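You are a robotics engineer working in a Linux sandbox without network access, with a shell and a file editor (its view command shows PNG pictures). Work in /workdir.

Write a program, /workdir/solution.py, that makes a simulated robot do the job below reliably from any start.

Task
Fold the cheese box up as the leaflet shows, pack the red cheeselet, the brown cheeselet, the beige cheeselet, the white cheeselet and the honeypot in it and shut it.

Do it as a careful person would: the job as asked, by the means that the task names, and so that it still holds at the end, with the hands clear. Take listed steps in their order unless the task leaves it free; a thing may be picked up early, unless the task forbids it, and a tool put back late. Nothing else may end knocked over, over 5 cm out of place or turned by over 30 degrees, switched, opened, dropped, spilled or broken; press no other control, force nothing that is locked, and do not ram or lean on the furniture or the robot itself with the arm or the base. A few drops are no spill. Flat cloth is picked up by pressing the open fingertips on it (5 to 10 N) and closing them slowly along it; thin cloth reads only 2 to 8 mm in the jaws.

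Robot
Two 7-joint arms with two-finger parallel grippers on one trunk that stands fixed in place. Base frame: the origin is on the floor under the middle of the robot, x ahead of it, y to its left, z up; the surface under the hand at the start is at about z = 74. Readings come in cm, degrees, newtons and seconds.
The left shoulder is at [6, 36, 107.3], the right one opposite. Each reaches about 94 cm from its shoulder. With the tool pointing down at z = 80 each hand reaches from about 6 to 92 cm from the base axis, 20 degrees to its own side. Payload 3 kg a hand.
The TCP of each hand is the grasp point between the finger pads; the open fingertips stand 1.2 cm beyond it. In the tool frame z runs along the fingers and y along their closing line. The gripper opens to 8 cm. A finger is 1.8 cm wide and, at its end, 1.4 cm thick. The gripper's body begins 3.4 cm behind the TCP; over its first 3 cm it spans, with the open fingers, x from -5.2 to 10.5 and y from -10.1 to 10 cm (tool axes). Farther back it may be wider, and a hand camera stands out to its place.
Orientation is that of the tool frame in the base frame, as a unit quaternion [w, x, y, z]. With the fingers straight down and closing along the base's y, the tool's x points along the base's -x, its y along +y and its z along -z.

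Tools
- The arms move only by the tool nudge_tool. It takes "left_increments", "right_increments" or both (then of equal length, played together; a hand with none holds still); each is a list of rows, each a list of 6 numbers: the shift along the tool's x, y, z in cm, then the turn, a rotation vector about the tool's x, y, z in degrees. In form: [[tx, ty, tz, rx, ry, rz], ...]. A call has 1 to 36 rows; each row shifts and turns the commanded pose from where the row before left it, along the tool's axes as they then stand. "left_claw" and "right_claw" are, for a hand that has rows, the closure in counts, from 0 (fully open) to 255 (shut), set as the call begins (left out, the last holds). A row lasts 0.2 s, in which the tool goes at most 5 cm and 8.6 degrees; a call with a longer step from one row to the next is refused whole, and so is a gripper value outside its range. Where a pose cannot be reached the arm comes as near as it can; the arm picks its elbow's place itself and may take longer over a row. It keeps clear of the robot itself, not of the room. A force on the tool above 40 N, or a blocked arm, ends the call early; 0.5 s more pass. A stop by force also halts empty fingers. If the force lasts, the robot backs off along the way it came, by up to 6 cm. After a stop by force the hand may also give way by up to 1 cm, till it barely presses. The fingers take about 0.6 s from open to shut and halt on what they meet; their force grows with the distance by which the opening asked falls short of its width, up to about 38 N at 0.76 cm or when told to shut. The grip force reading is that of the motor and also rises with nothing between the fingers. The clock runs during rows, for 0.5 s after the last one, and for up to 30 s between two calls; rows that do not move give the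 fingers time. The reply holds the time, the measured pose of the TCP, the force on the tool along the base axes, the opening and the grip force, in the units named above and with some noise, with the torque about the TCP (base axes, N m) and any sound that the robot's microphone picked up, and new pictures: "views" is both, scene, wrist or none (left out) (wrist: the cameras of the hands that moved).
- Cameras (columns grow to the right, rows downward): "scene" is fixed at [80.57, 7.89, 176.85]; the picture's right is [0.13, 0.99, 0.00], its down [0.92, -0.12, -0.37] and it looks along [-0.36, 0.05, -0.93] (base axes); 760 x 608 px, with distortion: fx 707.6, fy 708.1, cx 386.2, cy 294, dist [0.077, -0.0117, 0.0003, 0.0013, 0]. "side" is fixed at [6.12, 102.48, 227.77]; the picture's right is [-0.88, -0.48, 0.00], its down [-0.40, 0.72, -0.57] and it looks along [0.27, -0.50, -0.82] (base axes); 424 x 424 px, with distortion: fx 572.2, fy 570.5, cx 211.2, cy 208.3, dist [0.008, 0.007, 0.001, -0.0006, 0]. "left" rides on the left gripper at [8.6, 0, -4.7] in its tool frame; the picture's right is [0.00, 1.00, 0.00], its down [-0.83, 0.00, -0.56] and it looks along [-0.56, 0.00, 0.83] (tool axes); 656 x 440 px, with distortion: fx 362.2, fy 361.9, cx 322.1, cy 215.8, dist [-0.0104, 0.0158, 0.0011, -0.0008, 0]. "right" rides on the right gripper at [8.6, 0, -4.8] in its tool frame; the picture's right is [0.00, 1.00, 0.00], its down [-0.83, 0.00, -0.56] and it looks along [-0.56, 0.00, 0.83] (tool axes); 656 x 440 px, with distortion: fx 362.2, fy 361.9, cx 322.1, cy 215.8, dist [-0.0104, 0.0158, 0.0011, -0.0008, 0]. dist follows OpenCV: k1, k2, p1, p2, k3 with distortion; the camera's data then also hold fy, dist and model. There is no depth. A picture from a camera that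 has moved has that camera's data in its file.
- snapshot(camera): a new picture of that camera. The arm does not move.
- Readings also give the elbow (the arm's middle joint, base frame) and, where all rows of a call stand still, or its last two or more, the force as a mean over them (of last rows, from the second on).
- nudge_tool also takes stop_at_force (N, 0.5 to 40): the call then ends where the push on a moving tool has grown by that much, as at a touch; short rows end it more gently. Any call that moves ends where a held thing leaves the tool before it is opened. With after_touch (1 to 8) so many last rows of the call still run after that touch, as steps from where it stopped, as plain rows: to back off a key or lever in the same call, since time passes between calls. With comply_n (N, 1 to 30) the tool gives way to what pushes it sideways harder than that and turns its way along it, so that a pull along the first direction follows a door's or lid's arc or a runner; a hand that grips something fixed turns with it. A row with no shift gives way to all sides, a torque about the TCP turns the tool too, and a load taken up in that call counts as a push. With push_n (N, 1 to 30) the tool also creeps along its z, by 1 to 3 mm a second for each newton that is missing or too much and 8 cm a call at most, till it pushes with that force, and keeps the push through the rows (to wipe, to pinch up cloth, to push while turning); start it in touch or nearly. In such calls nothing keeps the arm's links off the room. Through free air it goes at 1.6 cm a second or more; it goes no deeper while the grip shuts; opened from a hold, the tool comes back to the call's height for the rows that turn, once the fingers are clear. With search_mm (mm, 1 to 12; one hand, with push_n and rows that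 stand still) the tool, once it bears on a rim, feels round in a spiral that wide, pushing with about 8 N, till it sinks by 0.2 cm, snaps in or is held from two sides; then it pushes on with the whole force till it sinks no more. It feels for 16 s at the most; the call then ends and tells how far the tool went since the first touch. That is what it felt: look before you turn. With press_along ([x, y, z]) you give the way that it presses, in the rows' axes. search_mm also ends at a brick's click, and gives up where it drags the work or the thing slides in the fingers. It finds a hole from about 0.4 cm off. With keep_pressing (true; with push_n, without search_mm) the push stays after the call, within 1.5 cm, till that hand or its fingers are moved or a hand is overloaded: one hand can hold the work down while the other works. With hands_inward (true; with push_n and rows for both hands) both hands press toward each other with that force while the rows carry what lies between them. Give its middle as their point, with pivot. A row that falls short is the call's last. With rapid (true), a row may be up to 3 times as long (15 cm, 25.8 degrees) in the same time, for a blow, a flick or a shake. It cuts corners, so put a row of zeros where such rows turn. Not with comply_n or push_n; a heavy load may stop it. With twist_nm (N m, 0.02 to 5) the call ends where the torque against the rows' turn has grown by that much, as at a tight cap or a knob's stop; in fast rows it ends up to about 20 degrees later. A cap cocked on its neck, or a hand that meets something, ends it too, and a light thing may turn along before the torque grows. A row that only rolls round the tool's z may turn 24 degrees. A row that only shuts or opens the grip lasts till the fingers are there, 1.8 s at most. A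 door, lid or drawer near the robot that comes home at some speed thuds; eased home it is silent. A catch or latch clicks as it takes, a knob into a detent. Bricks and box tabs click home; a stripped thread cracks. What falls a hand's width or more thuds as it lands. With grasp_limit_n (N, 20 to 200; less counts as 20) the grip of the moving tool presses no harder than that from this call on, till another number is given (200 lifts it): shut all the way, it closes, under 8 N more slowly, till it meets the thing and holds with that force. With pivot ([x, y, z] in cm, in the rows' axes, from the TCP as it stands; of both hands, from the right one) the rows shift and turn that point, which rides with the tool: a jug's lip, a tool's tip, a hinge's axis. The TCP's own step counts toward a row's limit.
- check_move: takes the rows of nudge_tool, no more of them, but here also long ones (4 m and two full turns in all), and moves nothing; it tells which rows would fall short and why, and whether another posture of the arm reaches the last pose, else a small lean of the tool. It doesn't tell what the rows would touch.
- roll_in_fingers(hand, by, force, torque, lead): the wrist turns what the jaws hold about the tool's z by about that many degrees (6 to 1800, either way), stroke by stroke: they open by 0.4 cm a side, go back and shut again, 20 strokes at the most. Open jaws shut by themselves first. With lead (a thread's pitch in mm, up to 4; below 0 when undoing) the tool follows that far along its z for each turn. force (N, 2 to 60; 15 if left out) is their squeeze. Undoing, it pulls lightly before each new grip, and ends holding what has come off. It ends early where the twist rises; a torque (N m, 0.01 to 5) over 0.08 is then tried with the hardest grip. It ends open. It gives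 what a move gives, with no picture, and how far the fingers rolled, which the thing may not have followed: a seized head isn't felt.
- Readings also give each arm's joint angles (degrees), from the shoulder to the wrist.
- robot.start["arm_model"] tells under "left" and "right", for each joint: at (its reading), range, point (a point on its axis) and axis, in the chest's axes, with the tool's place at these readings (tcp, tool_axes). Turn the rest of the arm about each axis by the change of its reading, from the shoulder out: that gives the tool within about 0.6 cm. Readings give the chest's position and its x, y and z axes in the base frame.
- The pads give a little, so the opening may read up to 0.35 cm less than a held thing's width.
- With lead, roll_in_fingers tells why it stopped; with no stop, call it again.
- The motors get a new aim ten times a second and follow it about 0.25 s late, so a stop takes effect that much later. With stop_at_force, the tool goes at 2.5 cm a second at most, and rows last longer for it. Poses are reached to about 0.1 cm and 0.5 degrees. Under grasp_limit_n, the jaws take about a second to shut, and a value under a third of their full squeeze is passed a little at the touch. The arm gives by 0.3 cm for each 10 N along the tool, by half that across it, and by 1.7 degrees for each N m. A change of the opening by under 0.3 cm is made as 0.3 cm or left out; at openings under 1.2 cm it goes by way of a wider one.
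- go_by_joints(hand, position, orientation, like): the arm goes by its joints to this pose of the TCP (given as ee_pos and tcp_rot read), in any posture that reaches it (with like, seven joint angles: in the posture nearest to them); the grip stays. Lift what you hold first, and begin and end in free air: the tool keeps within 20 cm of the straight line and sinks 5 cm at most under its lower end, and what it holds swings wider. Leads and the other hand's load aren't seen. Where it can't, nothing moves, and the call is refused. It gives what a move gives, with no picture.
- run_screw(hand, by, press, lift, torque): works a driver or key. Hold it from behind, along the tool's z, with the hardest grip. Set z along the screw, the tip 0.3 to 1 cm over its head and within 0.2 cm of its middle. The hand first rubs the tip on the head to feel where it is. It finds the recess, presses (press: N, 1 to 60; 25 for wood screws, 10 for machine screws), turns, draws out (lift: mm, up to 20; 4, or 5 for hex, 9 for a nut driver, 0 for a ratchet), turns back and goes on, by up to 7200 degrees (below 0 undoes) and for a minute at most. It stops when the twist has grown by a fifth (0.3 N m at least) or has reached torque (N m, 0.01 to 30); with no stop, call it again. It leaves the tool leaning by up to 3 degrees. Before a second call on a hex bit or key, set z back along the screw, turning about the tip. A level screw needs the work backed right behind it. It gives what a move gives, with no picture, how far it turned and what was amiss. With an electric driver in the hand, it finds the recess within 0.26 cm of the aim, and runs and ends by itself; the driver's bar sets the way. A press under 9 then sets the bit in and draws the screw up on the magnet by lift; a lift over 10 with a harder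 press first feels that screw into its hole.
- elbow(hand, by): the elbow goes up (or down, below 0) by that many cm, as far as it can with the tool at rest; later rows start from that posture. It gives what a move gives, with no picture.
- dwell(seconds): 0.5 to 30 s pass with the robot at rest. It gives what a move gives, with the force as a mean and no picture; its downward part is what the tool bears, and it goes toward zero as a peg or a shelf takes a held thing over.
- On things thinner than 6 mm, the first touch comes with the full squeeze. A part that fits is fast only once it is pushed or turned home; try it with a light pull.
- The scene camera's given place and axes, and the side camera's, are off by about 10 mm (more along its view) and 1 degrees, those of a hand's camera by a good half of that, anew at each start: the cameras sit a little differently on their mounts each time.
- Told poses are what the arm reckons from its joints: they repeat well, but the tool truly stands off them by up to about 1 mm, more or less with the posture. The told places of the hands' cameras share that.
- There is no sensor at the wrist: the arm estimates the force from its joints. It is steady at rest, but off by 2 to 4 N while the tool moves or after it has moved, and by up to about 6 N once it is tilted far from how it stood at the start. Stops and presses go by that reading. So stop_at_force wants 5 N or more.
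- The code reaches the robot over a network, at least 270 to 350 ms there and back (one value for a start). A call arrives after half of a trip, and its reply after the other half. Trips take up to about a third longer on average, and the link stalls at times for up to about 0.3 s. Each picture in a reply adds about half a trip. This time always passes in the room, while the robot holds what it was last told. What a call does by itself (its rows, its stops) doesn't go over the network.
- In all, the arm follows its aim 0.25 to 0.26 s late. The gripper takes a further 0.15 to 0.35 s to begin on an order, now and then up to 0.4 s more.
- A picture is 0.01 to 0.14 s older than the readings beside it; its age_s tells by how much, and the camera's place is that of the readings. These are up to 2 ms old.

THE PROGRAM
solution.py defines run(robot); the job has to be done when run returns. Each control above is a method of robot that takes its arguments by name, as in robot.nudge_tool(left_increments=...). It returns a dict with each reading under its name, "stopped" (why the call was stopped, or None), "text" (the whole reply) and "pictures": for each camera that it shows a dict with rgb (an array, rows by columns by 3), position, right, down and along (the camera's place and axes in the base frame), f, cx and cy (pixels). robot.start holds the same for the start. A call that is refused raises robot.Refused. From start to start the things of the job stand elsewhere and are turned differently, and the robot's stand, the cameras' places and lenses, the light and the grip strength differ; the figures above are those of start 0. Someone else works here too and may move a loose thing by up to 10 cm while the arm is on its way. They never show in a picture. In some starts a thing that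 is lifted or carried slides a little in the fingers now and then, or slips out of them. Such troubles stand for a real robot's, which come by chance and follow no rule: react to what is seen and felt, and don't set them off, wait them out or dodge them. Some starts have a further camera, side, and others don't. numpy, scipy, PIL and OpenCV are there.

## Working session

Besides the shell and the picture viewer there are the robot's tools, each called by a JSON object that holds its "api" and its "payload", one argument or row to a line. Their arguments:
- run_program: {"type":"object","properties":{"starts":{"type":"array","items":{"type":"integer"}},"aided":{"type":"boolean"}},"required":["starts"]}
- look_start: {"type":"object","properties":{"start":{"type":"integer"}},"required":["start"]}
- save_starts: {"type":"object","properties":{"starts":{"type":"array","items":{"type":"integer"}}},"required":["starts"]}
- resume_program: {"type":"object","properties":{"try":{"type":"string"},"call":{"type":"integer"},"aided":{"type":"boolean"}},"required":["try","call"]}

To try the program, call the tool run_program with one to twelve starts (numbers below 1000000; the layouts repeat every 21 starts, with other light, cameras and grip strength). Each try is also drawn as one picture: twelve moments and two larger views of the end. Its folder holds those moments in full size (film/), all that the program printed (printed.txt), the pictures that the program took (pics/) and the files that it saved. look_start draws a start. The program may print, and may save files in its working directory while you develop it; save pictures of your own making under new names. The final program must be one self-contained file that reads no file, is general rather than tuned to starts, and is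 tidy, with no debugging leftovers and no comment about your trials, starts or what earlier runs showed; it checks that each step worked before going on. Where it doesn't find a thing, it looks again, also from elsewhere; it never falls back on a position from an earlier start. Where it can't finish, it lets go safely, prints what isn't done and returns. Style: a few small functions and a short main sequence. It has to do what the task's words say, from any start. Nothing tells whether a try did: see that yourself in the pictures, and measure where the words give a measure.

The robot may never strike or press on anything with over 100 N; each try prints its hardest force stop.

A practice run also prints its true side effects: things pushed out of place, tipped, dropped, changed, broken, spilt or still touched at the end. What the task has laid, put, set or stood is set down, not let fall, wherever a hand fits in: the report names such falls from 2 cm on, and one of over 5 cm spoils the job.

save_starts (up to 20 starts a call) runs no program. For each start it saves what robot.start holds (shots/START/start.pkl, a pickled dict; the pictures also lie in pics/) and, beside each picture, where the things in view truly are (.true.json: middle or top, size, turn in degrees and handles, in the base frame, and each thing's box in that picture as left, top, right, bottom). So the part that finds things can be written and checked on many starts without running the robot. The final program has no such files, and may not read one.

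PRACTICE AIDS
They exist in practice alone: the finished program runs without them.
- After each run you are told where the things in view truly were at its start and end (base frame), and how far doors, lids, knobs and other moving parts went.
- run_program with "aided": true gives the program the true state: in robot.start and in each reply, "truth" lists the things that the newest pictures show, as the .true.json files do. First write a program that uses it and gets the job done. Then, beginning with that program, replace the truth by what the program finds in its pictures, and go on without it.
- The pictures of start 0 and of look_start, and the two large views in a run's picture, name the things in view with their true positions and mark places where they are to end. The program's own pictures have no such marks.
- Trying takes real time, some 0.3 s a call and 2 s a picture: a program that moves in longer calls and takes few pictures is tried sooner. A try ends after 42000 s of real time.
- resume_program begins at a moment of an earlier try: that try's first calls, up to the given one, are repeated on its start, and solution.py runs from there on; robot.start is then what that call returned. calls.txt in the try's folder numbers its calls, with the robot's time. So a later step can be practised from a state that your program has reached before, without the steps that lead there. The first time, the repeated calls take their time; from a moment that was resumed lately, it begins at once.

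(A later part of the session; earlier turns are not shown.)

{"api": "run_program", "payload": {
  "starts": [48,49,51,52,53,55,56,43,60,61,44,50],
  "aided": true
}}

```text
start 48: the program ran to its end; ended at 1144 s after 461 calls; force stops 1, the hardest at 40 N; side effects: none; picture: runs/083_start48/film.png
truly, at the start (base frame, cm): cheese box middle [56.6, 7.7, 74.1], turned 117.0 degrees; red cheeselet middle [56.6, 54.3, 75.2], turned 50.0 degrees; cheese box inside top [56.4, 7.7, 74.3], turned 117.0 degrees; brown cheeselet middle [40.6, 32.1, 75.2], turned 7.0 degrees; beige cheeselet middle [69.7, 47.7, 75.2], turned 87.0 degrees; white cheeselet middle [47.8, -32.2, 75.2], turned -98.0 degrees; honeypot middle [60.6, -25.5, 75.5], turned -79.0 degrees; cheese box left side middle [61.7, -2.1, 74.1], turned to 0.0 degrees (shut 90.0, open 0.0); cheese box left back ear middle [51.4, -7.4, 74.1], turned to 0.0 degrees (shut 90.0, open 0.0); cheese box left front ear middle [72.1, 3.3, 74.1], turned to -0.0 degrees (shut 90.0, open 0.0); cheese box right front ear middle [61.9, 23.0, 74.1], turned to -0.0 degrees (shut 90.0, open 0.0); cheese box left lid wing middle [40.7, -11.8, 74.1], turned to 0.0 degrees (shut 90.0, open 0.0); cheese box back wall middle [46.2, 2.4, 74.1], turned to -0.0 degrees (shut 90.0, open 0.0); cheese box right side middle [51.5, 17.6, 74.1], turned to 0.0 degrees (shut 90.0, open 0.0); cheese box front wall middle [66.9, 13.1, 74.1], turned to -0.0 degrees (shut 90.0, open 0.0); cheese box lid middle [36.4, -2.7, 74.1], turned to 0.0 degrees (shut 90.0, open 0.0)
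truly, at the end (base frame, cm): cheese box middle [52.9, 3.8, 74.1], turned -177.0 degrees; red cheeselet middle [56.6, 54.3, 75.2], turned 50.0 degrees; cheese box inside top [53.0, 3.6, 74.3], turned -177.0 degrees; brown cheeselet middle [43.9, 37.1, 75.2], turned 7.0 degrees; beige cheeselet middle [69.7, 47.7, 75.2], turned 87.0 degrees; white cheeselet middle [44.9, -41.0, 75.2], turned -96.0 degrees; honeypot middle [61.1, -41.1, 75.5], turned -79.0 degrees; cheese box lid flap middle [54.8, -29.5, 74.2], turned to 1.3 degrees (shut 90.0, open 0.0); cheese box wall top middle [52.2, 16.0, 78.2], turned to 55.7 degrees (shut 90.0, open 0.0); cheese box inner wall middle [52.4, 13.6, 79.3], turned to 57.2 degrees (shut 90.0, open 0.0); cheese box lid middle [54.2, -18.9, 74.2], turned to -0.8 degrees (shut 90.0, open 0.0); cheese box front wall middle [52.3, 14.5, 76.0], turned to 49.5 degrees (shut 90.0, open 0.0); cheese box right lid wing middle [44.2, -19.8, 74.2], turned to 1.3 degrees (shut 90.0, open 0.0); cheese box left front ear middle [58.2, 13.2, 76.7], turned to 85.4 degrees (shut 90.0, open 0.0); cheese box right front ear middle [46.6, 12.5, 76.7], turned to 85.8 degrees (shut 90.0, open 0.0); cheese box left lid wing middle [64.4, -18.7, 74.2], turned to 1.3 degrees (shut 90.0, open 0.0)
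truly, parts that move: cheese box left side turns from 90 (shut) to 0 (open) degrees: 0 at the start, 0 to 147.3 on the way, 87.9 at the end; cheese box left back ear turns from 90 (shut) to 0 (open) degrees: 0 at the start, -27.3 to 49.3 on the way, 47 at the end; cheese box left front ear turns from 90 (shut) to 0 (open) degrees: -0 at the start, -26.9 to 146 on the way, 85.4 at the end; cheese box right front ear turns from 90 (shut) to 0 (open) degrees: -0 at the start, -27.8 to 145.1 on the way, 85.8 at the end; cheese box left lid wing turns from 90 (shut) to 0 (open) degrees: 0 at the start, 0 to 1.5 on the way, 1.3 at the end; cheese box back wall turns from 90 (shut) to 0 (open) degrees: -0 at the start, -4 to 19.6 on the way, 0.6 at the end; cheese box right side turns from 90 (shut) to 0 (open) degrees: 0 at the start, 0 to 148 on the way, 88.4 at the end; cheese box front wall turns from 90 (shut) to 0 (open) degrees: -0 at the start, -0.4 to 94.3 on the way, 49.5 at the end
To push the blank to its place: the fingers missed the white cheeselet.
To click the tabs home: the left hand fell short (stopped in row 6 (left hand): the force on the tool changed by as much as was asked; the commanded pose now lies on the row's line, as far along as the tool got).
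To click the tabs home: the left hand fell short (stopped in row 7 (left hand): the force on the tool changed by as much as was asked; the commanded pose now lies on the row's line, as far along as the tool got).
Stopped: could not click the tabs home. Not done: fold the tray, fold the lid, pack the box, shut the box.

start 49: the program ran to its end; ended at 1124 s after 469 calls; force stops 0; side effects: none; picture: runs/083_start49/film.png
truly, at the start (base frame, cm): cheese box middle [61.2, 8.2, 74.1], turned -165.0 degrees; red cheeselet middle [42.5, -0.3, 75.2], turned -17.0 degrees; cheese box inside top [61.2, 8.1, 74.3], turned -165.0 degrees; brown cheeselet middle [90.2, 23.3, 75.2], turned -26.0 degrees; beige cheeselet middle [51.7, 33.2, 75.2], turned -36.0 degrees; white cheeselet middle [70.3, -33.7, 75.2], turned 69.0 degrees; honeypot middle [60.3, -35.2, 75.5], turned -33.0 degrees; cheese box right front ear middle [47.5, 16.8, 74.1], turned to -0.0 degrees (shut 90.0, open 0.0); cheese box lid flap middle [69.7, -24.0, 74.1], turned to 0.0 degrees (shut 90.0, open 0.0); cheese box right lid wing middle [57.3, -16.6, 74.1], turned to 0.0 degrees (shut 90.0, open 0.0); cheese box wall top middle [57.5, 22.2, 74.1], turned to -0.0 degrees (shut 90.0, open 0.0); cheese box front wall middle [58.2, 19.5, 74.1], turned to -0.0 degrees (shut 90.0, open 0.0); cheese box inner wall middle [56.8, 24.8, 74.1], turned to 0.0 degrees (shut 90.0, open 0.0); cheese box lid middle [67.0, -13.7, 74.1], turned to 0.0 degrees (shut 90.0, open 0.0); cheese box right side middle [50.4, 5.4, 74.1], turned to 0.0 degrees (shut 90.0, open 0.0); cheese box left lid wing middle [76.8, -11.5, 74.1], turned to 0.0 degrees (shut 90.0, open 0.0)
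truly, at the end (base frame, cm): cheese box middle [53.2, 15.2, 74.1], turned 174.0 degrees; red cheeselet middle [59.2, 37.1, 75.2], turned -14.0 degrees; cheese box inside top [53.2, 15.0, 74.3], turned 174.0 degrees; brown cheeselet middle [90.2, 23.3, 75.2], turned -26.0 degrees; beige cheeselet middle [49.0, 37.1, 75.2], turned -36.0 degrees; white cheeselet middle [70.2, -41.0, 75.2], turned 100.0 degrees; honeypot middle [60.0, -41.1, 75.5], turned -33.0 degrees; cheese box inner wall middle [54.3, 25.7, 79.4], turned to 72.7 degrees (shut 90.0, open 0.0); cheese box wall top middle [54.5, 27.8, 78.0], turned to 33.6 degrees (shut 90.0, open 0.0); cheese box right front ear middle [48.2, 24.9, 76.8], turned to 81.9 degrees (shut 90.0, open 0.0); cheese box front wall middle [54.3, 26.0, 75.9], turned to 45.1 degrees (shut 90.0, open 0.0); cheese box left front ear middle [60.0, 23.7, 76.8], turned to 83.4 degrees (shut 90.0, open 0.0); cheese box right side middle [44.4, 16.0, 76.6], turned to 85.0 degrees (shut 90.0, open 0.0); cheese box lid flap middle [50.0, -18.0, 74.2], turned to 1.2 degrees (shut 90.0, open 0.0); cheese box left side middle [62.0, 14.3, 76.6], turned to 86.5 degrees (shut 90.0, open 0.0); cheese box lid middle [51.0, -7.5, 74.2], turned to -0.0 degrees (shut 90.0, open 0.0)
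truly, parts that move: cheese box right front ear turns from 90 (shut) to 0 (open) degrees: -0 at the start, -13.4 to 145.4 on the way, 81.9 at the end; cheese box lid flap turns from 90 (shut) to 0 (open) degrees: 0 at the start, 0 to 2 on the way, 1.2 at the end; cheese box right lid wing turns from 90 (shut) to 0 (open) degrees: 0 at the start, 0 to 1.4 on the way, 0.9 at the end; cheese box wall top turns from 90 (shut) to 0 (open) degrees: -0 at the start, -0.1 to 60.1 on the way, 33.6 at the end; cheese box front wall turns from 90 (shut) to 0 (open) degrees: -0 at the start, -0.8 to 95.5 on the way, 45.1 at the end; cheese box inner wall turns from 90 (shut) to 0 (open) degrees: 0 at the start, 0 to 127.7 on the way, 72.7 at the end; cheese box lid turns from 90 (shut) to 0 (open) degrees: 0 at the start, -2.4 to 3.5 on the way, -0 at the end; cheese box right side turns from 90 (shut) to 0 (open) degrees: 0 at the start, 0 to 142.5 on the way, 85 at the end
To push the blank to its place: the fingers missed the red cheeselet.
To roll the front wall over: the left hand fell short (stopped in row 6 (left hand): the force on the tool changed by as much as was asked; the commanded pose now lies on the row's line, as far along as the tool got).
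To roll the front wall over: the left hand fell short (stopped in row 7 (left hand): the force on the tool changed by as much as was asked; the commanded pose now lies on the row's line, as far along as the tool got).
Stopped: could not roll the front wall over. Not done: fold the tray, fold the lid, pack the box, shut the box.

start 51: the program ran to its end; ended at 2029 s after 782 calls; force stops 0; side effects: none; picture: runs/083_start51/film.png
truly, at the start (base frame, cm): cheese box middle [69.8, 7.5, 74.1], turned 177.0 degrees; red cheeselet middle [64.4, 46.1, 75.2], turned 86.0 degrees; cheese box inside top [69.8, 7.3, 74.3], turned 177.0 degrees; brown cheeselet middle [42.3, 34.5, 75.2], turned 144.0 degrees; beige cheeselet middle [39.8, 22.3, 75.2], turned 50.0 degrees; white cheeselet middle [43.8, -35.2, 75.2], turned -174.0 degrees; honeypot middle [59.9, -29.4, 75.5], turned 56.0 degrees; cheese box right front ear middle [59.4, 19.9, 74.1], turned to -0.0 degrees (shut 90.0, open 0.0); cheese box inner wall middle [70.7, 24.6, 74.1], turned to 0.0 degrees (shut 90.0, open 0.0); cheese box wall top middle [70.6, 21.9, 74.1], turned to -0.0 degrees (shut 90.0, open 0.0); cheese box front wall middle [70.4, 19.1, 74.1], turned to -0.0 degrees (shut 90.0, open 0.0); cheese box lid flap middle [67.9, -25.8, 74.1], turned to 0.0 degrees (shut 90.0, open 0.0); cheese box right lid wing middle [58.4, -14.9, 74.1], turned to 0.0 degrees (shut 90.0, open 0.0); cheese box lid middle [68.5, -15.2, 74.1], turned to 0.0 degrees (shut 90.0, open 0.0); cheese box right side middle [58.7, 8.1, 74.1], turned to 0.0 degrees (shut 90.0, open 0.0); cheese box left lid wing middle [78.6, -16.1, 74.1], turned to 0.0 degrees (shut 90.0, open 0.0)
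truly, at the end (base frame, cm): cheese box middle [53.4, 3.1, 74.1], turned -175.0 degrees; red cheeselet middle [57.1, 7.2, 75.5], turned 45.0 degrees; cheese box inside top [53.4, 2.9, 74.3], turned -175.0 degrees; brown cheeselet middle [49.4, 6.8, 75.5], turned -167.0 degrees; beige cheeselet middle [57.9, -0.6, 75.5], turned 99.0 degrees; white cheeselet middle [50.0, -1.1, 75.5], turned 145.0 degrees; honeypot middle [53.4, 2.9, 75.8], turned 60.0 degrees; cheese box wall top middle [52.7, 11.9, 79.1], turned to 89.1 degrees (shut 90.0, open 0.0); cheese box front wall middle [52.7, 12.2, 76.6], turned to 89.4 degrees (shut 90.0, open 0.0); cheese box inner wall middle [52.7, 11.5, 76.6], turned to 90.0 degrees (shut 90.0, open 0.0); cheese box left front ear middle [58.4, 12.3, 76.6], turned to 89.6 degrees (shut 90.0, open 0.0); cheese box right front ear middle [47.0, 11.4, 76.6], turned to 89.6 degrees (shut 90.0, open 0.0); cheese box lid flap middle [52.8, 11.1, 76.4], turned to 85.1 degrees (shut 90.0, open 0.0); cheese box back wall middle [54.1, -6.2, 76.6], turned to 87.5 degrees (shut 90.0, open 0.0); cheese box right back ear middle [48.2, -6.2, 76.6], turned to 89.4 degrees (shut 90.0, open 0.0); cheese box lid middle [53.4, 2.4, 78.7], turned to 94.6 degrees (shut 90.0, open 0.0)
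truly, parts that move: cheese box right front ear turns from 90 (shut) to 0 (open) degrees: -0 at the start, -27.9 to 145 on the way, 89.6 at the end; cheese box inner wall turns from 90 (shut) to 0 (open) degrees: 0 at the start, 0 to 110.7 on the way, 90 at the end; cheese box wall top turns from 90 (shut) to 0 (open) degrees: -0 at the start, -0.1 to 98.1 on the way, 89.1 at the end; cheese box front wall turns from 90 (shut) to 0 (open) degrees: -0 at the start, -1.3 to 94.2 on the way, 89.4 at the end; cheese box lid flap turns from 90 (shut) to 0 (open) degrees: 0 at the start, 0 to 101.9 on the way, 85.1 at the end; cheese box right lid wing turns from 90 (shut) to 0 (open) degrees: 0 at the start, -0.1 to 155 on the way, 90.6 at the end; cheese box lid turns from 90 (shut) to 0 (open) degrees: 0 at the start, -2.7 to 94.6 on the way, 94.6 at the end; cheese box right side turns from 90 (shut) to 0 (open) degrees: 0 at the start, 0 to 148.2 on the way, 90 at the end
The box is folded, packed and shut.

start 52: the program ran to its end; ended at 1106 s after 439 calls; force stops 0; side effects: none; picture: runs/083_start52/film.png
truly, at the start (base frame, cm): cheese box middle [57.8, 5.2, 74.1], turned 133.0 degrees; red cheeselet middle [69.1, 46.4, 75.2], turned 49.0 degrees; cheese box inside top [57.7, 5.1, 74.3], turned 133.0 degrees; brown cheeselet middle [56.3, 41.8, 75.2], turned -52.0 degrees; beige cheeselet middle [70.2, 31.1, 75.2], turned -110.0 degrees; white cheeselet middle [69.7, -37.7, 75.2], turned -136.0 degrees; honeypot middle [62.2, -25.0, 75.5], turned -13.0 degrees; cheese box left back ear middle [57.0, -10.8, 74.1], turned to 0.0 degrees (shut 90.0, open 0.0); cheese box left lid wing middle [48.0, -17.9, 74.1], turned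 to 0.0 degrees (shut 90.0, open 0.0); cheese box back wall middle [49.4, -2.7, 74.1], turned to -0.0 degrees (shut 90.0, open 0.0); cheese box lid middle [41.3, -10.4, 74.1], turned to 0.0 degrees (shut 90.0, open 0.0); cheese box left side middle [65.4, -2.8, 74.1], turned to 0.0 degrees (shut 90.0, open 0.0); cheese box lid flap middle [33.6, -17.7, 74.1], turned to 0.0 degrees (shut 90.0, open 0.0); cheese box right front ear middle [58.7, 21.4, 74.1], turned to -0.0 degrees (shut 90.0, open 0.0); cheese box right side middle [50.2, 13.3, 74.1], turned to 0.0 degrees (shut 90.0, open 0.0); cheese box right lid wing middle [34.1, -3.3, 74.1], turned to 0.0 degrees (shut 90.0, open 0.0)
truly, at the end (base frame, cm): cheese box middle [53.7, 4.4, 74.2], turned -178.0 degrees; red cheeselet middle [69.1, 46.4, 75.2], turned 49.0 degrees; cheese box inside top [53.7, 4.3, 74.3], turned -178.0 degrees; brown cheeselet middle [56.3, 41.8, 75.2], turned -52.0 degrees; beige cheeselet middle [72.2, 37.2, 75.2], turned -110.0 degrees; white cheeselet middle [69.1, -40.9, 75.2], turned -135.0 degrees; honeypot middle [76.0, -25.0, 75.5], turned -12.0 degrees; cheese box lid flap middle [54.7, -28.9, 74.2], turned to 1.3 degrees (shut 90.0, open 0.0); cheese box wall top middle [53.3, 16.8, 78.1], turned to 56.4 degrees (shut 90.0, open 0.0); cheese box inner wall middle [53.4, 14.4, 79.0], turned to 62.8 degrees (shut 90.0, open 0.0); cheese box front wall middle [53.4, 15.3, 76.0], turned to 47.1 degrees (shut 90.0, open 0.0); cheese box lid middle [54.4, -18.3, 74.1], turned to -0.0 degrees (shut 90.0, open 0.0); cheese box right lid wing middle [44.3, -18.9, 74.2], turned to 1.3 degrees (shut 90.0, open 0.0); cheese box right front ear middle [47.7, 13.3, 76.6], turned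 to 86.6 degrees (shut 90.0, open 0.0); cheese box left front ear middle [59.3, 13.7, 76.7], turned to 85.1 degrees (shut 90.0, open 0.0); cheese box left lid wing middle [64.5, -18.3, 74.2], turned to 1.3 degrees (shut 90.0, open 0.0)
truly, parts that move: cheese box left back ear turns from 90 (shut) to 0 (open) degrees: 0 at the start, -27.5 to 49.2 on the way, 47.3 at the end; cheese box left lid wing turns from 90 (shut) to 0 (open) degrees: 0 at the start, 0 to 1.4 on the way, 1.3 at the end; cheese box back wall turns from 90 (shut) to 0 (open) degrees: -0 at the start, -4.3 to 19.4 on the way, 0 at the end; cheese box lid turns from 90 (shut) to 0 (open) degrees: 0 at the start, -2.7 to 3.2 on the way, -0 at the end; cheese box left side turns from 90 (shut) to 0 (open) degrees: 0 at the start, 0 to 147.4 on the way, 88 at the end; cheese box lid flap turns from 90 (shut) to 0 (open) degrees: 0 at the start, 0 to 2 on the way, 1.3 at the end; cheese box right front ear turns from 90 (shut) to 0 (open) degrees: -0 at the start, -37.1 to 145.2 on the way, 86.6 at the end; cheese box right side turns from 90 (shut) to 0 (open) degrees: 0 at the start, 0 to 150.4 on the way, 89.5 at the end
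To roll the front wall over: the left hand fell short (stopped in row 9 (left hand): the force on the tool changed by as much as was asked; the commanded pose now lies on the row's line, as far along as the tool got).
To roll the front wall over: the left hand fell short (stopped in row 9 (left hand): the force on the tool changed by as much as was asked; the commanded pose now lies on the row's line, as far along as the tool got).
Stopped: could not roll the front wall over. Not done: fold the tray, fold the lid, pack the box, shut the box.

start 53: the program ran to its end; ended at 1806 s after 703 calls; force stops 1, the hardest at 40 N; side effects: none; picture: runs/083_start53/film.png
truly, at the start (base frame, cm): cheese box middle [63.8, 6.3, 74.1], turned -172.0 degrees; red cheeselet middle [61.2, 37.7, 75.2], turned 165.0 degrees; cheese box inside top [63.9, 6.1, 74.3], turned -172.0 degrees; brown cheeselet middle [69.5, 32.7, 75.2], turned -142.0 degrees; beige cheeselet middle [89.1, 20.6, 75.2], turned -157.0 degrees; white cheeselet middle [51.5, -30.6, 75.2], turned 169.0 degrees; honeypot middle [70.0, -44.5, 75.5], turned 172.0 degrees; cheese box right lid wing middle [56.9, -17.9, 74.1], turned to 0.0 degrees (shut 90.0, open 0.0); cheese box inner wall middle [61.5, 23.3, 74.1], turned to 0.0 degrees (shut 90.0, open 0.0); cheese box lid middle [66.9, -16.2, 74.1], turned to 0.0 degrees (shut 90.0, open 0.0); cheese box right front ear middle [51.3, 16.4, 74.1], turned to -0.0 degrees (shut 90.0, open 0.0); cheese box wall top middle [61.9, 20.6, 74.1], turned to -0.0 degrees (shut 90.0, open 0.0); cheese box right back ear middle [54.4, -6.7, 74.1], turned to 0.0 degrees (shut 90.0, open 0.0); cheese box lid flap middle [68.3, -26.8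, 74.1], turned to 0.0 degrees (shut 90.0, open 0.0); cheese box front wall middle [62.3, 17.8, 74.1], turned to -0.0 degrees (shut 90.0, open 0.0); cheese box back wall middle [65.4, -5.2, 74.1], turned to -0.0 degrees (shut 90.0, open 0.0)
truly, at the end (base frame, cm): cheese box middle [51.6, 3.0, 74.1], turned -179.0 degrees; red cheeselet middle [55.4, 6.9, 75.5], turned 121.0 degrees; cheese box inside top [51.6, 2.8, 74.3], turned -179.0 degrees; brown cheeselet middle [47.7, 6.8, 75.5], turned -96.0 degrees; beige cheeselet middle [55.8, -1.1, 75.5], turned -98.0 degrees; white cheeselet middle [47.9, -1.0, 75.5], turned 126.0 degrees; honeypot middle [51.7, 2.8, 75.8], turned 173.0 degrees; cheese box wall top middle [51.5, 11.8, 79.1], turned to 88.2 degrees (shut 90.0, open 0.0); cheese box front wall middle [51.5, 12.2, 76.6], turned to 89.4 degrees (shut 90.0, open 0.0); cheese box inner wall middle [51.5, 11.4, 76.7], turned to 91.0 degrees (shut 90.0, open 0.0); cheese box left front ear middle [57.2, 11.9, 76.6], turned to 89.6 degrees (shut 90.0, open 0.0); cheese box right front ear middle [45.8, 11.7, 76.6], turned to 89.6 degrees (shut 90.0, open 0.0); cheese box lid flap middle [51.5, 11.0, 76.4], turned to 85.1 degrees (shut 90.0, open 0.0); cheese box back wall middle [51.7, -6.3, 76.6], turned to 87.5 degrees (shut 90.0, open 0.0); cheese box right back ear middle [45.8, -6.0, 76.6], turned to 89.4 degrees (shut 90.0, open 0.0); cheese box left back ear middle [57.6, -5.8, 76.6], turned to 89.4 degrees (shut 90.0, open 0.0)
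truly, parts that move: cheese box right lid wing turns from 90 (shut) to 0 (open) degrees: 0 at the start, 0 to 156.3 on the way, 91.4 at the end; cheese box inner wall turns from 90 (shut) to 0 (open) degrees: 0 at the start, 0 to 109.1 on the way, 91 at the end; cheese box lid turns from 90 (shut) to 0 (open) degrees: 0 at the start, -2.4 to 94.6 on the way, 94.6 at the end; cheese box right front ear turns from 90 (shut) to 0 (open) degrees: -0 at the start, -27.9 to 145.3 on the way, 89.6 at the end; cheese box wall top turns from 90 (shut) to 0 (open) degrees: -0 at the start, -0.1 to 97.6 on the way, 88.2 at the end; cheese box right back ear turns from 90 (shut) to 0 (open) degrees: 0 at the start, -28.5 to 166.3 on the way, 89.4 at the end; cheese box lid flap turns from 90 (shut) to 0 (open) degrees: 0 at the start, 0 to 99.7 on the way, 85.1 at the end; cheese box front wall turns from 90 (shut) to 0 (open) degrees: -0 at the start, -1 to 93.5 on the way, 89.4 at the end
The box is folded, packed and shut.

start 55: the program ran to its end; ended at 1985 s after 781 calls; force stops 1, the hardest at 40 N; side effects: none; picture: runs/083_start55/film.png
truly, at the start (base frame, cm): cheese box middle [48.6, -4.4, 74.1], turned -64.0 degrees; red cheeselet middle [69.5, 42.9, 75.2], turned 68.0 degrees; cheese box inside top [48.7, -4.3, 74.3], turned -64.0 degrees; brown cheeselet middle [46.4, 24.9, 75.2], turned -76.0 degrees; beige cheeselet middle [70.0, 27.8, 75.2], turned 50.0 degrees; white cheeselet middle [69.4, -42.9, 75.2], turned 75.0 degrees; honeypot middle [54.0, -28.6, 75.5], turned -167.0 degrees; cheese box right side middle [53.4, -14.4, 74.1], turned to 0.0 degrees (shut 90.0, open 0.0); cheese box right back ear middle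 [63.8, -9.4, 74.1], turned to 0.0 degrees (shut 90.0, open 0.0); cheese box right front ear middle [42.8, -19.5, 74.1], turned to -0.0 degrees (shut 90.0, open 0.0); cheese box left back ear middle [54.2, 10.6, 74.1], turned to 0.0 degrees (shut 90.0, open 0.0); cheese box left side middle [43.8, 5.6, 74.1], turned to 0.0 degrees (shut 90.0, open 0.0); cheese box back wall middle [59.1, 0.6, 74.1], turned to -0.0 degrees (shut 90.0, open 0.0); cheese box front wall middle [38.1, -9.5, 74.1], turned to -0.0 degrees (shut 90.0, open 0.0); cheese box left lid wing middle [65.0, 14.7, 74.1], turned to 0.0 degrees (shut 90.0, open 0.0); cheese box right lid wing middle [73.7, -3.5, 74.1], turned to 0.0 degrees (shut 90.0, open 0.0)
truly, at the end (base frame, cm): cheese box middle [53.8, -5.7, 74.1], turned 1.0 degrees; red cheeselet middle [57.7, -9.6, 75.5], turned 113.0 degrees; cheese box inside top [53.8, -5.5, 74.3], turned 1.0 degrees; brown cheeselet middle [49.9, -9.6, 75.5], turned -121.0 degrees; beige cheeselet middle [57.8, -1.7, 75.5], turned 6.0 degrees; honeypot middle [53.8, -5.9, 75.8], turned -166.0 degrees; cheese box wall top middle [53.9, -14.5, 79.1], turned to 86.6 degrees (shut 90.0, open 0.0); cheese box front wall middle [54.0, -14.9, 76.6], turned to 89.4 degrees (shut 90.0, open 0.0); cheese box left front ear middle [48.2, -14.6, 76.6], turned to 89.6 degrees (shut 90.0, open 0.0); cheese box inner wall middle [53.9, -14.1, 76.7], turned to 92.6 degrees (shut 90.0, open 0.0); cheese box lid flap middle [53.9, -13.7, 76.4], turned to 85.1 degrees (shut 90.0, open 0.0); cheese box right front ear middle [59.7, -14.4, 76.6], turned to 89.6 degrees (shut 90.0, open 0.0); cheese box lid middle [53.8, -5.0, 78.7], turned to 94.6 degrees (shut 90.0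, open 0.0); cheese box left side middle [45.1, -5.8, 76.6], turned to 89.6 degrees (shut 90.0, open 0.0); cheese box left lid wing middle [45.6, -5.4, 76.8], turned to 90.7 degrees (shut 90.0, open 0.0); cheese box right side middle [62.4, -5.5, 76.6], turned to 89.6 degrees (shut 90.0, open 0.0)
truly, parts that move: cheese box right side turns from 90 (shut) to 0 (open) degrees: 0 at the start, 0 to 147.9 on the way, 89.6 at the end; cheese box right back ear turns from 90 (shut) to 0 (open) degrees: 0 at the start, -27.8 to 164.8 on the way, 89.4 at the end; cheese box right front ear turns from 90 (shut) to 0 (open) degrees: -0 at the start, -27.8 to 144.7 on the way, 89.6 at the end; cheese box left back ear turns from 90 (shut) to 0 (open) degrees: 0 at the start, -22.1 to 166.1 on the way, 89.6 at the end; cheese box left side turns from 90 (shut) to 0 (open) degrees: 0 at the start, 0 to 145.5 on the way, 89.6 at the end; cheese box back wall turns from 90 (shut) to 0 (open) degrees: -0 at the start, -4 to 90.7 on the way, 87.6 at the end; cheese box front wall turns from 90 (shut) to 0 (open) degrees: -0 at the start, -1.5 to 94.1 on the way, 89.4 at the end; cheese box left lid wing turns from 90 (shut) to 0 (open) degrees: 0 at the start, -0.1 to 155.3 on the way, 90.7 at the end
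To push the blank to its place: the right hand fell short (stopped in row 21 (right hand): the force on the tool changed by as much as was asked; the commanded pose now lies on the row's line, as far along as the tool got).
The box is folded, packed and shut.

start 56: the program ran to its end; ended at 1974 s after 754 calls; force stops 0; side effects: none; picture: runs/083_start56/film.png
truly, at the start (base frame, cm): cheese box middle [62.9, 19.9, 74.1], turned 120.0 degrees; red cheeselet middle [55.9, 40.1, 75.2], turned -174.0 degrees; cheese box inside top [62.8, 19.8, 74.3], turned 120.0 degrees; brown cheeselet middle [82.0, 38.3, 75.2], turned -120.0 degrees; beige cheeselet middle [47.7, 52.5, 75.2], turned 36.0 degrees; white cheeselet middle [83.4, -38.0, 75.2], turned 75.0 degrees; honeypot middle [67.5, -23.1, 75.5], turned 81.0 degrees; cheese box right side middle [57.4, 29.6, 74.1], turned to 0.0 degrees (shut 90.0, open 0.0); cheese box right front ear middle [67.6, 35.4, 74.1], turned to -0.0 degrees (shut 90.0, open 0.0); cheese box right back ear middle [47.4, 23.8, 74.1], turned to 0.0 degrees (shut 90.0, open 0.0); cheese box left lid wing middle [48.0, -0.3, 74.1], turned to 0.0 degrees (shut 90.0, open 0.0); cheese box lid flap middle [34.0, 3.4, 74.1], turned to 0.0 degrees (shut 90.0, open 0.0); cheese box front wall middle [73.0, 25.7, 74.1], turned to -0.0 degrees (shut 90.0, open 0.0); cheese box lid middle [43.2, 8.6, 74.1], turned to 0.0 degrees (shut 90.0, open 0.0); cheese box wall top middle [75.5, 27.1, 74.1], turned to -0.0 degrees (shut 90.0, open 0.0); cheese box inner wall middle [77.8, 28.5, 74.1], turned to 0.0 degrees (shut 90.0, open 0.0)
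truly, at the end (base frame, cm): cheese box middle [54.0, 5.0, 74.1], turned 180.0 degrees; red cheeselet middle [57.8, 8.8, 75.5], turned 142.0 degrees; cheese box inside top [54.0, 4.8, 74.3], turned 180.0 degrees; brown cheeselet middle [49.9, 9.0, 75.5], turned -74.0 degrees; beige cheeselet middle [57.9, 1.0, 75.5], turned 80.0 degrees; white cheeselet middle [50.0, 1.1, 75.5], turned 120.0 degrees; honeypot middle [53.7, 5.0, 75.8], turned 81.0 degrees; cheese box wall top middle [54.0, 13.8, 79.1], turned to 88.1 degrees (shut 90.0, open 0.0); cheese box front wall middle [54.0, 14.1, 76.6], turned to 89.5 degrees (shut 90.0, open 0.0); cheese box inner wall middle [54.0, 13.5, 76.7], turned to 92.4 degrees (shut 90.0, open 0.0); cheese box right front ear middle [48.3, 13.8, 76.6], turned to 89.6 degrees (shut 90.0, open 0.0); cheese box lid flap middle [54.0, 13.0, 76.4], turned to 83.5 degrees (shut 90.0, open 0.0); cheese box left front ear middle [59.8, 13.8, 76.6], turned to 89.6 degrees (shut 90.0, open 0.0); cheese box lid middle [54.0, 4.2, 78.7], turned to 94.7 degrees (shut 90.0, open 0.0); cheese box back wall middle [53.9, -4.3, 76.6], turned to 87.5 degrees (shut 90.0, open 0.0); cheese box right side middle [45.3, 5.0, 76.6], turned to 89.7 degrees (shut 90.0, open 0.0)
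truly, parts that move: cheese box right side turns from 90 (shut) to 0 (open) degrees: 0 at the start, 0 to 147.9 on the way, 89.7 at the end; cheese box right front ear turns from 90 (shut) to 0 (open) degrees: -0 at the start, -27.8 to 145.5 on the way, 89.6 at the end; cheese box right back ear turns from 90 (shut) to 0 (open) degrees: 0 at the start, -27.8 to 166.8 on the way, 89.4 at the end; cheese box left lid wing turns from 90 (shut) to 0 (open) degrees: 0 at the start, -0.1 to 148.7 on the way, 87.9 at the end; cheese box lid flap turns from 90 (shut) to 0 (open) degrees: 0 at the start, 0 to 97.1 on the way, 83.5 at the end; cheese box front wall turns from 90 (shut) to 0 (open) degrees: -0 at the start, -0.5 to 93.9 on the way, 89.5 at the end; cheese box lid turns from 90 (shut) to 0 (open) degrees: 0 at the start, -2.7 to 94.7 on the way, 94.7 at the end; cheese box wall top turns from 90 (shut) to 0 (open) degrees: -0 at the start, -0.1 to 98.1 on the way, 88.1 at the end
The box is folded, packed and shut.

start 43: the program ran to its end; ended at 1985 s after 786 calls; force stops 0; side effects: none; picture: runs/083_start43/film.png
truly, at the start (base frame, cm): cheese box middle [73.4, 0.7, 74.1], turned 169.0 degrees; red cheeselet middle [57.3, 19.3, 75.2], turned -98.0 degrees; cheese box inside top [73.4, 0.5, 74.3], turned 169.0 degrees; brown cheeselet middle [94.0, 27.3, 75.2], turned 25.0 degrees; beige cheeselet middle [68.1, 36.6, 75.2], turned -119.0 degrees; white cheeselet middle [47.9, -11.2, 75.2], turned -56.0 degrees; honeypot middle [49.9, -37.5, 75.5], turned 26.0 degrees; cheese box lid flap middle [67.0, -32.1, 74.1], turned to 0.0 degrees (shut 90.0, open 0.0); cheese box lid middle [69.0, -21.6, 74.1], turned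 to 0.0 degrees (shut 90.0, open 0.0); cheese box right lid wing middle [59.0, -20.0, 74.1], turned to 0.0 degrees (shut 90.0, open 0.0); cheese box left lid wing middle [78.9, -23.9, 74.1], turned to 0.0 degrees (shut 90.0, open 0.0); cheese box right front ear middle [64.8, 14.4, 74.1], turned to -0.0 degrees (shut 90.0, open 0.0); cheese box back wall middle [71.2, -10.7, 74.1], turned to -0.0 degrees (shut 90.0, open 0.0); cheese box right back ear middle [60.3, -8.5, 74.1], turned to 0.0 degrees (shut 90.0, open 0.0); cheese box left back ear middle [82.1, -12.8, 74.1], turned to 0.0 degrees (shut 90.0, open 0.0); cheese box right side middle [62.5, 2.8, 74.1], turned to 0.0 degrees (shut 90.0, open 0.0)
truly, at the end (base frame, cm): cheese box middle [54.1, 4.2, 74.1], turned -178.0 degrees; red cheeselet middle [57.9, 8.3, 75.5], turned -142.0 degrees; cheese box inside top [54.1, 4.0, 74.3], turned -178.0 degrees; brown cheeselet middle [50.3, 8.1, 75.5], turned 71.0 degrees; beige cheeselet middle [58.4, 0.3, 75.5], turned -71.0 degrees; white cheeselet middle [50.6, 0.1, 75.5], turned -99.0 degrees; honeypot middle [54.3, 4.0, 75.8], turned 29.0 degrees; cheese box wall top middle [53.8, 13.0, 79.1], turned to 86.9 degrees (shut 90.0, open 0.0); cheese box front wall middle [53.8, 13.3, 76.6], turned to 89.4 degrees (shut 90.0, open 0.0); cheese box inner wall middle [53.8, 12.6, 76.7], turned to 92.2 degrees (shut 90.0, open 0.0); cheese box left front ear middle [59.6, 13.2, 76.6], turned to 89.6 degrees (shut 90.0, open 0.0); cheese box lid flap middle [53.8, 12.2, 76.4], turned to 85.1 degrees (shut 90.0, open 0.0); cheese box lid middle [54.1, 3.5, 78.7], turned to 94.6 degrees (shut 90.0, open 0.0); cheese box back wall middle [54.4, -5.1, 76.6], turned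 to 87.6 degrees (shut 90.0, open 0.0); cheese box left back ear middle [60.3, -4.5, 76.6], turned to 89.6 degrees (shut 90.0, open 0.0); cheese box left side middle [62.7, 4.4, 76.6], turned to 89.6 degrees (shut 90.0, open 0.0)
truly, parts that move: cheese box lid flap turns from 90 (shut) to 0 (open) degrees: 0 at the start, 0 to 97.3 on the way, 85.1 at the end; cheese box lid turns from 90 (shut) to 0 (open) degrees: 0 at the start, -2.4 to 94.6 on the way, 94.6 at the end; cheese box right lid wing turns from 90 (shut) to 0 (open) degrees: 0 at the start, -0.1 to 158.7 on the way, 92.8 at the end; cheese box left lid wing turns from 90 (shut) to 0 (open) degrees: 0 at the start, -0.1 to 157.8 on the way, 92.2 at the end; cheese box right front ear turns from 90 (shut) to 0 (open) degrees: -0 at the start, -35.2 to 145.7 on the way, 89.6 at the end; cheese box back wall turns from 90 (shut) to 0 (open) degrees: -0 at the start, -4.7 to 90.7 on the way, 87.6 at the end; cheese box right back ear turns from 90 (shut) to 0 (open) degrees: 0 at the start, -35.7 to 163.3 on the way, 89.4 at the end; cheese box left back ear turns from 90 (shut) to 0 (open) degrees: 0 at the start, -25.4 to 166.1 on the way, 89.6 at the end
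The box is folded, packed and shut.

start 60: the program ran to its end; ended at 1918 s after 765 calls; force stops 0; side effects: none; picture: runs/083_start60/film.png
truly, at the start (base frame, cm): cheese box middle [50.7, 10.7, 74.1], turned 126.0 degrees; red cheeselet middle [82.5, 25.5, 75.2], turned 151.0 degrees; cheese box inside top [50.6, 10.6, 74.3], turned 126.0 degrees; brown cheeselet middle [62.9, 37.1, 75.2], turned 38.0 degrees; beige cheeselet middle [71.2, 28.0, 75.2], turned 90.0 degrees; white cheeselet middle [58.2, -26.5, 75.2], turned 92.0 degrees; honeypot middle [69.4, -23.4, 75.5], turned -74.0 degrees; cheese box right side middle [44.2, 19.7, 74.1], turned to 0.0 degrees (shut 90.0, open 0.0); cheese box right front ear middle [53.7, 26.6, 74.1], turned to -0.0 degrees (shut 90.0, open 0.0); cheese box right back ear middle [34.8, 12.9, 74.1], turned to 0.0 degrees (shut 90.0, open 0.0); cheese box left back ear middle [47.9, -5.1, 74.1], turned to 0.0 degrees (shut 90.0, open 0.0); cheese box front wall middle [60.1, 17.5, 74.1], turned to -0.0 degrees (shut 90.0, open 0.0); cheese box left side middle [57.2, 1.7, 74.1], turned to -0.0 degrees (shut 90.0, open 0.0); cheese box wall top middle [62.4, 19.2, 74.1], turned to -0.0 degrees (shut 90.0, open 0.0); cheese box inner wall middle [64.6, 20.8, 74.1], turned to 0.0 degrees (shut 90.0, open 0.0); box leaflet middle [91.4, -8.0, 87.3], turned -90.0 degrees
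truly, at the end (base frame, cm): cheese box middle [53.5, 3.1, 74.1], turned -176.0 degrees; red cheeselet middle [57.5, 7.4, 75.5], turned 111.0 degrees; cheese box inside top [53.5, 2.9, 74.3], turned -176.0 degrees; brown cheeselet middle [49.5, 6.8, 75.5], turned 87.0 degrees; beige cheeselet middle [57.7, -0.7, 75.5], turned 139.0 degrees; white cheeselet middle [50.1, -1.2, 75.5], turned 51.0 degrees; honeypot middle [53.7, 3.1, 75.8], turned -10.0 degrees; cheese box wall top middle [52.9, 11.9, 79.1], turned to 89.4 degrees (shut 90.0, open 0.0); cheese box front wall middle [52.9, 12.3, 76.6], turned to 89.4 degrees (shut 90.0, open 0.0); cheese box inner wall middle [52.9, 11.6, 76.6], turned to 89.8 degrees (shut 90.0, open 0.0); cheese box left front ear middle [58.6, 12.3, 76.6], turned to 89.6 degrees (shut 90.0, open 0.0); cheese box right front ear middle [47.2, 11.6, 76.6], turned to 89.6 degrees (shut 90.0, open 0.0); cheese box lid flap middle [52.9, 11.1, 76.4], turned to 85.1 degrees (shut 90.0, open 0.0); cheese box back wall middle [54.0, -6.1, 76.6], turned to 87.6 degrees (shut 90.0, open 0.0); cheese box right back ear middle [48.1, -6.1, 76.6], turned to 89.4 degrees (shut 90.0, open 0.0); cheese box left back ear middle [59.9, -5.4, 76.6], turned to 89.5 degrees (shut 90.0, open 0.0)
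truly, parts that move: cheese box right side turns from 90 (shut) to 0 (open) degrees: 0 at the start, 0 to 148 on the way, 89.6 at the end; cheese box right front ear turns from 90 (shut) to 0 (open) degrees: -0 at the start, -27.8 to 145.7 on the way, 89.6 at the end; cheese box right back ear turns from 90 (shut) to 0 (open) degrees: 0 at the start, -27.8 to 162.8 on the way, 89.4 at the end; cheese box left back ear turns from 90 (shut) to 0 (open) degrees: 0 at the start, -24.2 to 166.3 on the way, 89.5 at the end; cheese box front wall turns from 90 (shut) to 0 (open) degrees: -0 at the start, -0.9 to 95.1 on the way, 89.4 at the end; cheese box left side turns from 90 (shut) to 0 (open) degrees: -0 at the start, -0 to 146.3 on the way, 89.6 at the end; cheese box wall top turns from 90 (shut) to 0 (open) degrees: -0 at the start, -0.1 to 97.6 on the way, 89.4 at the end; cheese box inner wall turns from 90 (shut) to 0 (open) degrees: 0 at the start, 0 to 102.3 on the way, 89.8 at the end
The box is folded, packed and shut.

start 61: the program ran to its end; ended at 1156 s after 462 calls; force stops 1, the hardest at 40 N; side effects: none; picture: runs/083_start61/film.png
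truly, at the start (base frame, cm): cheese box middle [63.4, 24.0, 74.1], turned 53.0 degrees; red cheeselet middle [92.7, 29.7, 75.2], turned -45.0 degrees; cheese box inside top [63.2, 24.1, 74.3], turned 53.0 degrees; brown cheeselet middle [89.3, 48.8, 75.2], turned -175.0 degrees; beige cheeselet middle [76.5, 51.3, 75.2], turned 170.0 degrees; white cheeselet middle [81.7, -19.7, 75.2], turned -153.0 degrees; honeypot middle [55.3, -3.1, 75.5], turned -61.0 degrees; cheese box left front ear middle [65.9, 8.0, 74.1], turned to -0.0 degrees (shut 90.0, open 0.0); cheese box lid flap middle [36.9, 44.2, 74.1], turned to 0.0 degrees (shut 90.0, open 0.0); cheese box left side middle [56.6, 15.1, 74.1], turned to 0.0 degrees (shut 90.0, open 0.0)
truly, at the end (base frame, cm): cheese box middle [53.7, -15.5, 74.2], turned 9.0 degrees; red cheeselet middle [92.7, 29.7, 75.2], turned -45.0 degrees; cheese box inside top [53.6, -15.3, 74.3], turned 9.0 degrees; brown cheeselet middle [89.3, 48.8, 75.2], turned -175.0 degrees; beige cheeselet middle [76.5, 51.3, 75.2], turned 170.0 degrees; white cheeselet middle [81.7, -19.7, 75.2], turned -153.0 degrees; honeypot middle [55.1, -36.9, 75.5], turned -61.0 degrees; cheese box inner wall middle [55.4, -26.0, 79.2], turned to 69.4 degrees (shut 90.0, open 0.0); cheese box wall top middle [55.8, -28.1, 77.8], turned to 43.0 degrees (shut 90.0, open 0.0); cheese box left front ear middle [49.3, -25.5, 76.8], turned to 82.2 degrees (shut 90.0, open 0.0); cheese box front wall middle [55.5, -26.3, 75.8], turned to 42.5 degrees (shut 90.0, open 0.0); cheese box right front ear middle [61.0, -23.5, 76.7], turned to 83.4 degrees (shut 90.0, open 0.0); cheese box left side middle [45.0, -16.9, 76.6], turned to 85.9 degrees (shut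 90.0, open 0.0); cheese box right side middle [62.3, -14.0, 76.6], turned to 87.0 degrees (shut 90.0, open 0.0); cheese box lid flap middle [48.2, 17.4, 74.2], turned to 1.2 degrees (shut 90.0, open 0.0); cheese box right lid wing middle [59.9, 8.9, 74.2], turned to 0.9 degrees (shut 90.0, open 0.0)
truly, parts that move: cheese box left front ear turns from 90 (shut) to 0 (open) degrees: -0 at the start, -18.6 to 146.2 on the way, 82.2 at the end; cheese box lid flap turns from 90 (shut) to 0 (open) degrees: 0 at the start, 0 to 1.9 on the way, 1.2 at the end; cheese box left side turns from 90 (shut) to 0 (open) degrees: 0 at the start, 0 to 144.3 on the way, 85.9 at the end; cheese box back wall turns from 90 (shut) to 0 (open) degrees: -0 at the start, -3.8 to 19.1 on the way, -0 at the end; cheese box lid turns from 90 (shut) to 0 (open) degrees: -0 at the start, -2.7 to 2.7 on the way, 0 at the end; cheese box right back ear turns from 90 (shut) to 0 (open) degrees: 0 at the start, -27.7 to 49.6 on the way, 46.8 at the end; cheese box left back ear turns from 90 (shut) to 0 (open) degrees: 0 at the start, -19 to 48.8 on the way, 46.7 at the end; cheese box right lid wing turns from 90 (shut) to 0 (open) degrees: 0 at the start, 0 to 1.5 on the way, 0.9 at the end
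To roll the front wall over: the right hand fell short (stopped in row 7 (right hand): the force on the tool changed by as much as was asked; the commanded pose now lies on the row's line, as far along as the tool got).
To roll the front wall over: the right hand fell short (stopped in row 7 (right hand): the force on the tool changed by as much as was asked; the commanded pose now lies on the row's line, as far along as the tool got).
Stopped: could not roll the front wall over. Not done: fold the tray, fold the lid, pack the box, shut the box.

start 44: the program ran to its end; ended at 1223 s after 501 calls; force stops 0; side effects: none; picture: runs/083_start44/film.png
truly, at the start (base frame, cm): cheese box middle [61.6, -8.0, 74.1], turned 98.0 degrees; red cheeselet middle [62.2, 25.7, 75.2], turned 13.0 degrees; cheese box inside top [61.5, -8.0, 74.3], turned 98.0 degrees; brown cheeselet middle [73.4, 35.8, 75.2], turned 173.0 degrees; beige cheeselet middle [64.0, 42.8, 75.2], turned 20.0 degrees; white cheeselet middle [62.5, -36.9, 75.2], turned 119.0 degrees; honeypot middle [80.7, -35.4, 75.5], turned 146.0 degrees; cheese box left side middle [63.1, -19.0, 74.1], turned to 0.0 degrees (shut 90.0, open 0.0); cheese box left back ear middle [51.6, -20.5, 74.1], turned to 0.0 degrees (shut 90.0, open 0.0); cheese box back wall middle [50.1, -9.5, 74.1], turned to -0.0 degrees (shut 90.0, open 0.0); cheese box left front ear middle [74.8, -17.4, 74.1], turned to -0.0 degrees (shut 90.0, open 0.0); cheese box front wall middle [73.2, -6.4, 74.1], turned to -0.0 degrees (shut 90.0, open 0.0); cheese box left lid wing middle [40.1, -21.0, 74.1], turned to 0.0 degrees (shut 90.0, open 0.0); cheese box wall top middle [75.9, -6.1, 74.1], turned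 to -0.0 degrees (shut 90.0, open 0.0); cheese box right side middle [60.2, 3.1, 74.1], turned to 0.0 degrees (shut 90.0, open 0.0); cheese box lid middle [39.1, -11.0, 74.1], turned to -0.0 degrees (shut 90.0, open 0.0)
truly, at the end (base frame, cm): cheese box middle [54.7, 3.7, 74.2], turned -179.0 degrees; red cheeselet middle [56.0, 36.9, 75.2], turned 12.0 degrees; cheese box inside top [54.7, 3.5, 74.3], turned -179.0 degrees; brown cheeselet middle [73.4, 35.8, 75.2], turned 173.0 degrees; beige cheeselet middle [64.0, 42.8, 75.2], turned 20.0 degrees; white cheeselet middle [62.9, -44.8, 75.2], turned 117.0 degrees; honeypot middle [80.7, -35.4, 75.5], turned 146.0 degrees; cheese box lid flap middle [55.0, -29.7, 74.2], turned to 1.3 degrees (shut 90.0, open 0.0); cheese box wall top middle [54.6, 16.2, 78.0], turned to 56.0 degrees (shut 90.0, open 0.0); cheese box inner wall middle [54.6, 13.8, 79.0], turned to 62.8 degrees (shut 90.0, open 0.0); cheese box lid middle [55.0, -19.0, 74.1], turned to -0.0 degrees (shut 90.0, open 0.0); cheese box front wall middle [54.6, 14.6, 75.9], turned to 45.7 degrees (shut 90.0, open 0.0); cheese box right lid wing middle [44.8, -19.4, 74.2], turned to 1.3 degrees (shut 90.0, open 0.0); cheese box left front ear middle [60.5, 12.9, 76.7], turned to 84.4 degrees (shut 90.0, open 0.0); cheese box right front ear middle [48.9, 12.6, 76.6], turned to 87.0 degrees (shut 90.0, open 0.0); cheese box left lid wing middle [65.1, -19.2, 74.2], turned to 1.3 degrees (shut 90.0, open 0.0)
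truly, parts that move: cheese box left side turns from 90 (shut) to 0 (open) degrees: 0 at the start, 0 to 146.7 on the way, 87.4 at the end; cheese box left back ear turns from 90 (shut) to 0 (open) degrees: 0 at the start, -25.2 to 49.6 on the way, 47.2 at the end; cheese box back wall turns from 90 (shut) to 0 (open) degrees: -0 at the start, -4 to 19.5 on the way, -0 at the end; cheese box left front ear turns from 90 (shut) to 0 (open) degrees: -0 at the start, -24.8 to 141.6 on the way, 84.4 at the end; cheese box front wall turns from 90 (shut) to 0 (open) degrees: -0 at the start, -0.6 to 94.5 on the way, 45.7 at the end; cheese box left lid wing turns from 90 (shut) to 0 (open) degrees: 0 at the start, 0 to 1.4 on the way, 1.3 at the end; cheese box wall top turns from 90 (shut) to 0 (open) degrees: -0 at the start, -1.1 to 98.1 on the way, 56 at the end; cheese box right side turns from 90 (shut) to 0 (open) degrees: 0 at the start, 0 to 151.6 on the way, 90.1 at the end
To push the blank to its place: the right hand fell short (stopped in row 3 (right hand): the held thing left the tool; the commanded pose is now the measured one).
To roll the front wall over: the left hand fell short (stopped in row 9 (left hand): the force on the tool changed by as much as was asked; the commanded pose now lies on the row's line, as far along as the tool got).
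To roll the front wall over: the left hand fell short (stopped in row 9 (left hand): the force on the tool changed by as much as was asked; the commanded pose now lies on the row's line, as far along as the tool got).
Stopped: could not roll the front wall over. Not done: fold the tray, fold the lid, pack the box, shut the box.

start 50: the program ran to its end; ended at 1936 s after 776 calls; force stops 1, the hardest at 40 N; side effects: none; picture: runs/083_start50/film.png
truly, at the start (base frame, cm): cheese box middle [65.2, 14.3, 74.1], turned -174.0 degrees; red cheeselet middle [85.6, 23.3, 75.2], turned 20.0 degrees; cheese box inside top [65.2, 14.2, 74.3], turned -174.0 degrees; brown cheeselet middle [72.4, 46.2, 75.2], turned 88.0 degrees; beige cheeselet middle [89.1, 32.8, 75.2], turned 125.0 degrees; white cheeselet middle [48.6, -15.6, 75.2], turned -147.0 degrees; honeypot middle [71.1, -33.7, 75.5], turned 9.0 degrees; cheese box right front ear middle [52.9, 24.8, 74.1], turned to -0.0 degrees (shut 90.0, open 0.0); cheese box inner wall middle [63.3, 31.4, 74.1], turned to 0.0 degrees (shut 90.0, open 0.0); cheese box wall top middle [63.6, 28.7, 74.1], turned to -0.0 degrees (shut 90.0, open 0.0); cheese box front wall middle [63.9, 25.9, 74.1], turned to -0.0 degrees (shut 90.0, open 0.0); cheese box right lid wing middle [57.6, -9.7, 74.1], turned to 0.0 degrees (shut 90.0, open 0.0); cheese box right side middle [54.1, 13.2, 74.1], turned to 0.0 degrees (shut 90.0, open 0.0); cheese box left front ear middle [74.9, 27.2, 74.1], turned to -0.0 degrees (shut 90.0, open 0.0); cheese box right back ear middle [55.4, 1.6, 74.1], turned to 0.0 degrees (shut 90.0, open 0.0); cheese box lid middle [67.6, -8.3, 74.1], turned to 0.0 degrees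 (shut 90.0, open 0.0)
truly, at the end (base frame, cm): cheese box middle [53.2, 3.4, 74.1], turned -175.0 degrees; red cheeselet middle [56.8, 7.6, 75.5], turned -21.0 degrees; cheese box inside top [53.2, 3.3, 74.3], turned -175.0 degrees; brown cheeselet middle [49.3, 6.9, 75.5], turned 137.0 degrees; beige cheeselet middle [57.7, -0.5, 75.5], turned 149.0 degrees; honeypot middle [53.5, 3.3, 75.8], turned 15.0 degrees; cheese box wall top middle [52.5, 12.2, 79.1], turned to 86.4 degrees (shut 90.0, open 0.0); cheese box front wall middle [52.5, 12.6, 76.6], turned to 89.4 degrees (shut 90.0, open 0.0); cheese box inner wall middle [52.5, 11.9, 76.7], turned to 92.8 degrees (shut 90.0, open 0.0); cheese box left front ear middle [58.2, 12.7, 76.6], turned to 89.6 degrees (shut 90.0, open 0.0); cheese box right front ear middle [46.8, 11.8, 76.6], turned to 89.6 degrees (shut 90.0, open 0.0); cheese box lid flap middle [52.6, 11.4, 76.4], turned to 85.1 degrees (shut 90.0, open 0.0); cheese box back wall middle [54.0, -5.8, 76.6], turned to 87.6 degrees (shut 90.0, open 0.0); cheese box lid middle [53.3, 2.7, 78.7], turned to 94.6 degrees (shut 90.0, open 0.0); cheese box left back ear middle [59.8, -4.9, 76.6], turned to 89.5 degrees (shut 90.0, open 0.0); cheese box left side middle [61.9, 4.1, 76.6], turned to 89.6 degrees (shut 90.0, open 0.0)
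truly, parts that move: cheese box right front ear turns from 90 (shut) to 0 (open) degrees: -0 at the start, -24.2 to 144.2 on the way, 89.6 at the end; cheese box inner wall turns from 90 (shut) to 0 (open) degrees: 0 at the start, 0 to 107.7 on the way, 92.8 at the end; cheese box wall top turns from 90 (shut) to 0 (open) degrees: -0 at the start, -0.1 to 96.8 on the way, 86.4 at the end; cheese box front wall turns from 90 (shut) to 0 (open) degrees: -0 at the start, -0.6 to 94.6 on the way, 89.4 at the end; cheese box right lid wing turns from 90 (shut) to 0 (open) degrees: 0 at the start, -0.1 to 155.8 on the way, 90.8 at the end; cheese box right side turns from 90 (shut) to 0 (open) degrees: 0 at the start, 0 to 146.4 on the way, 89.6 at the end; cheese box left front ear turns from 90 (shut) to 0 (open) degrees: -0 at the start, -24.8 to 145.4 on the way, 89.6 at the end; cheese box right back ear turns from 90 (shut) to 0 (open) degrees: 0 at the start, -24.6 to 165.4 on the way, 89.5 at the end
To push the blank to its place: the fingers missed the honeypot.
To push the blank to its place: the honeypot is no longer where it was.
The box is folded, packed and shut.
```

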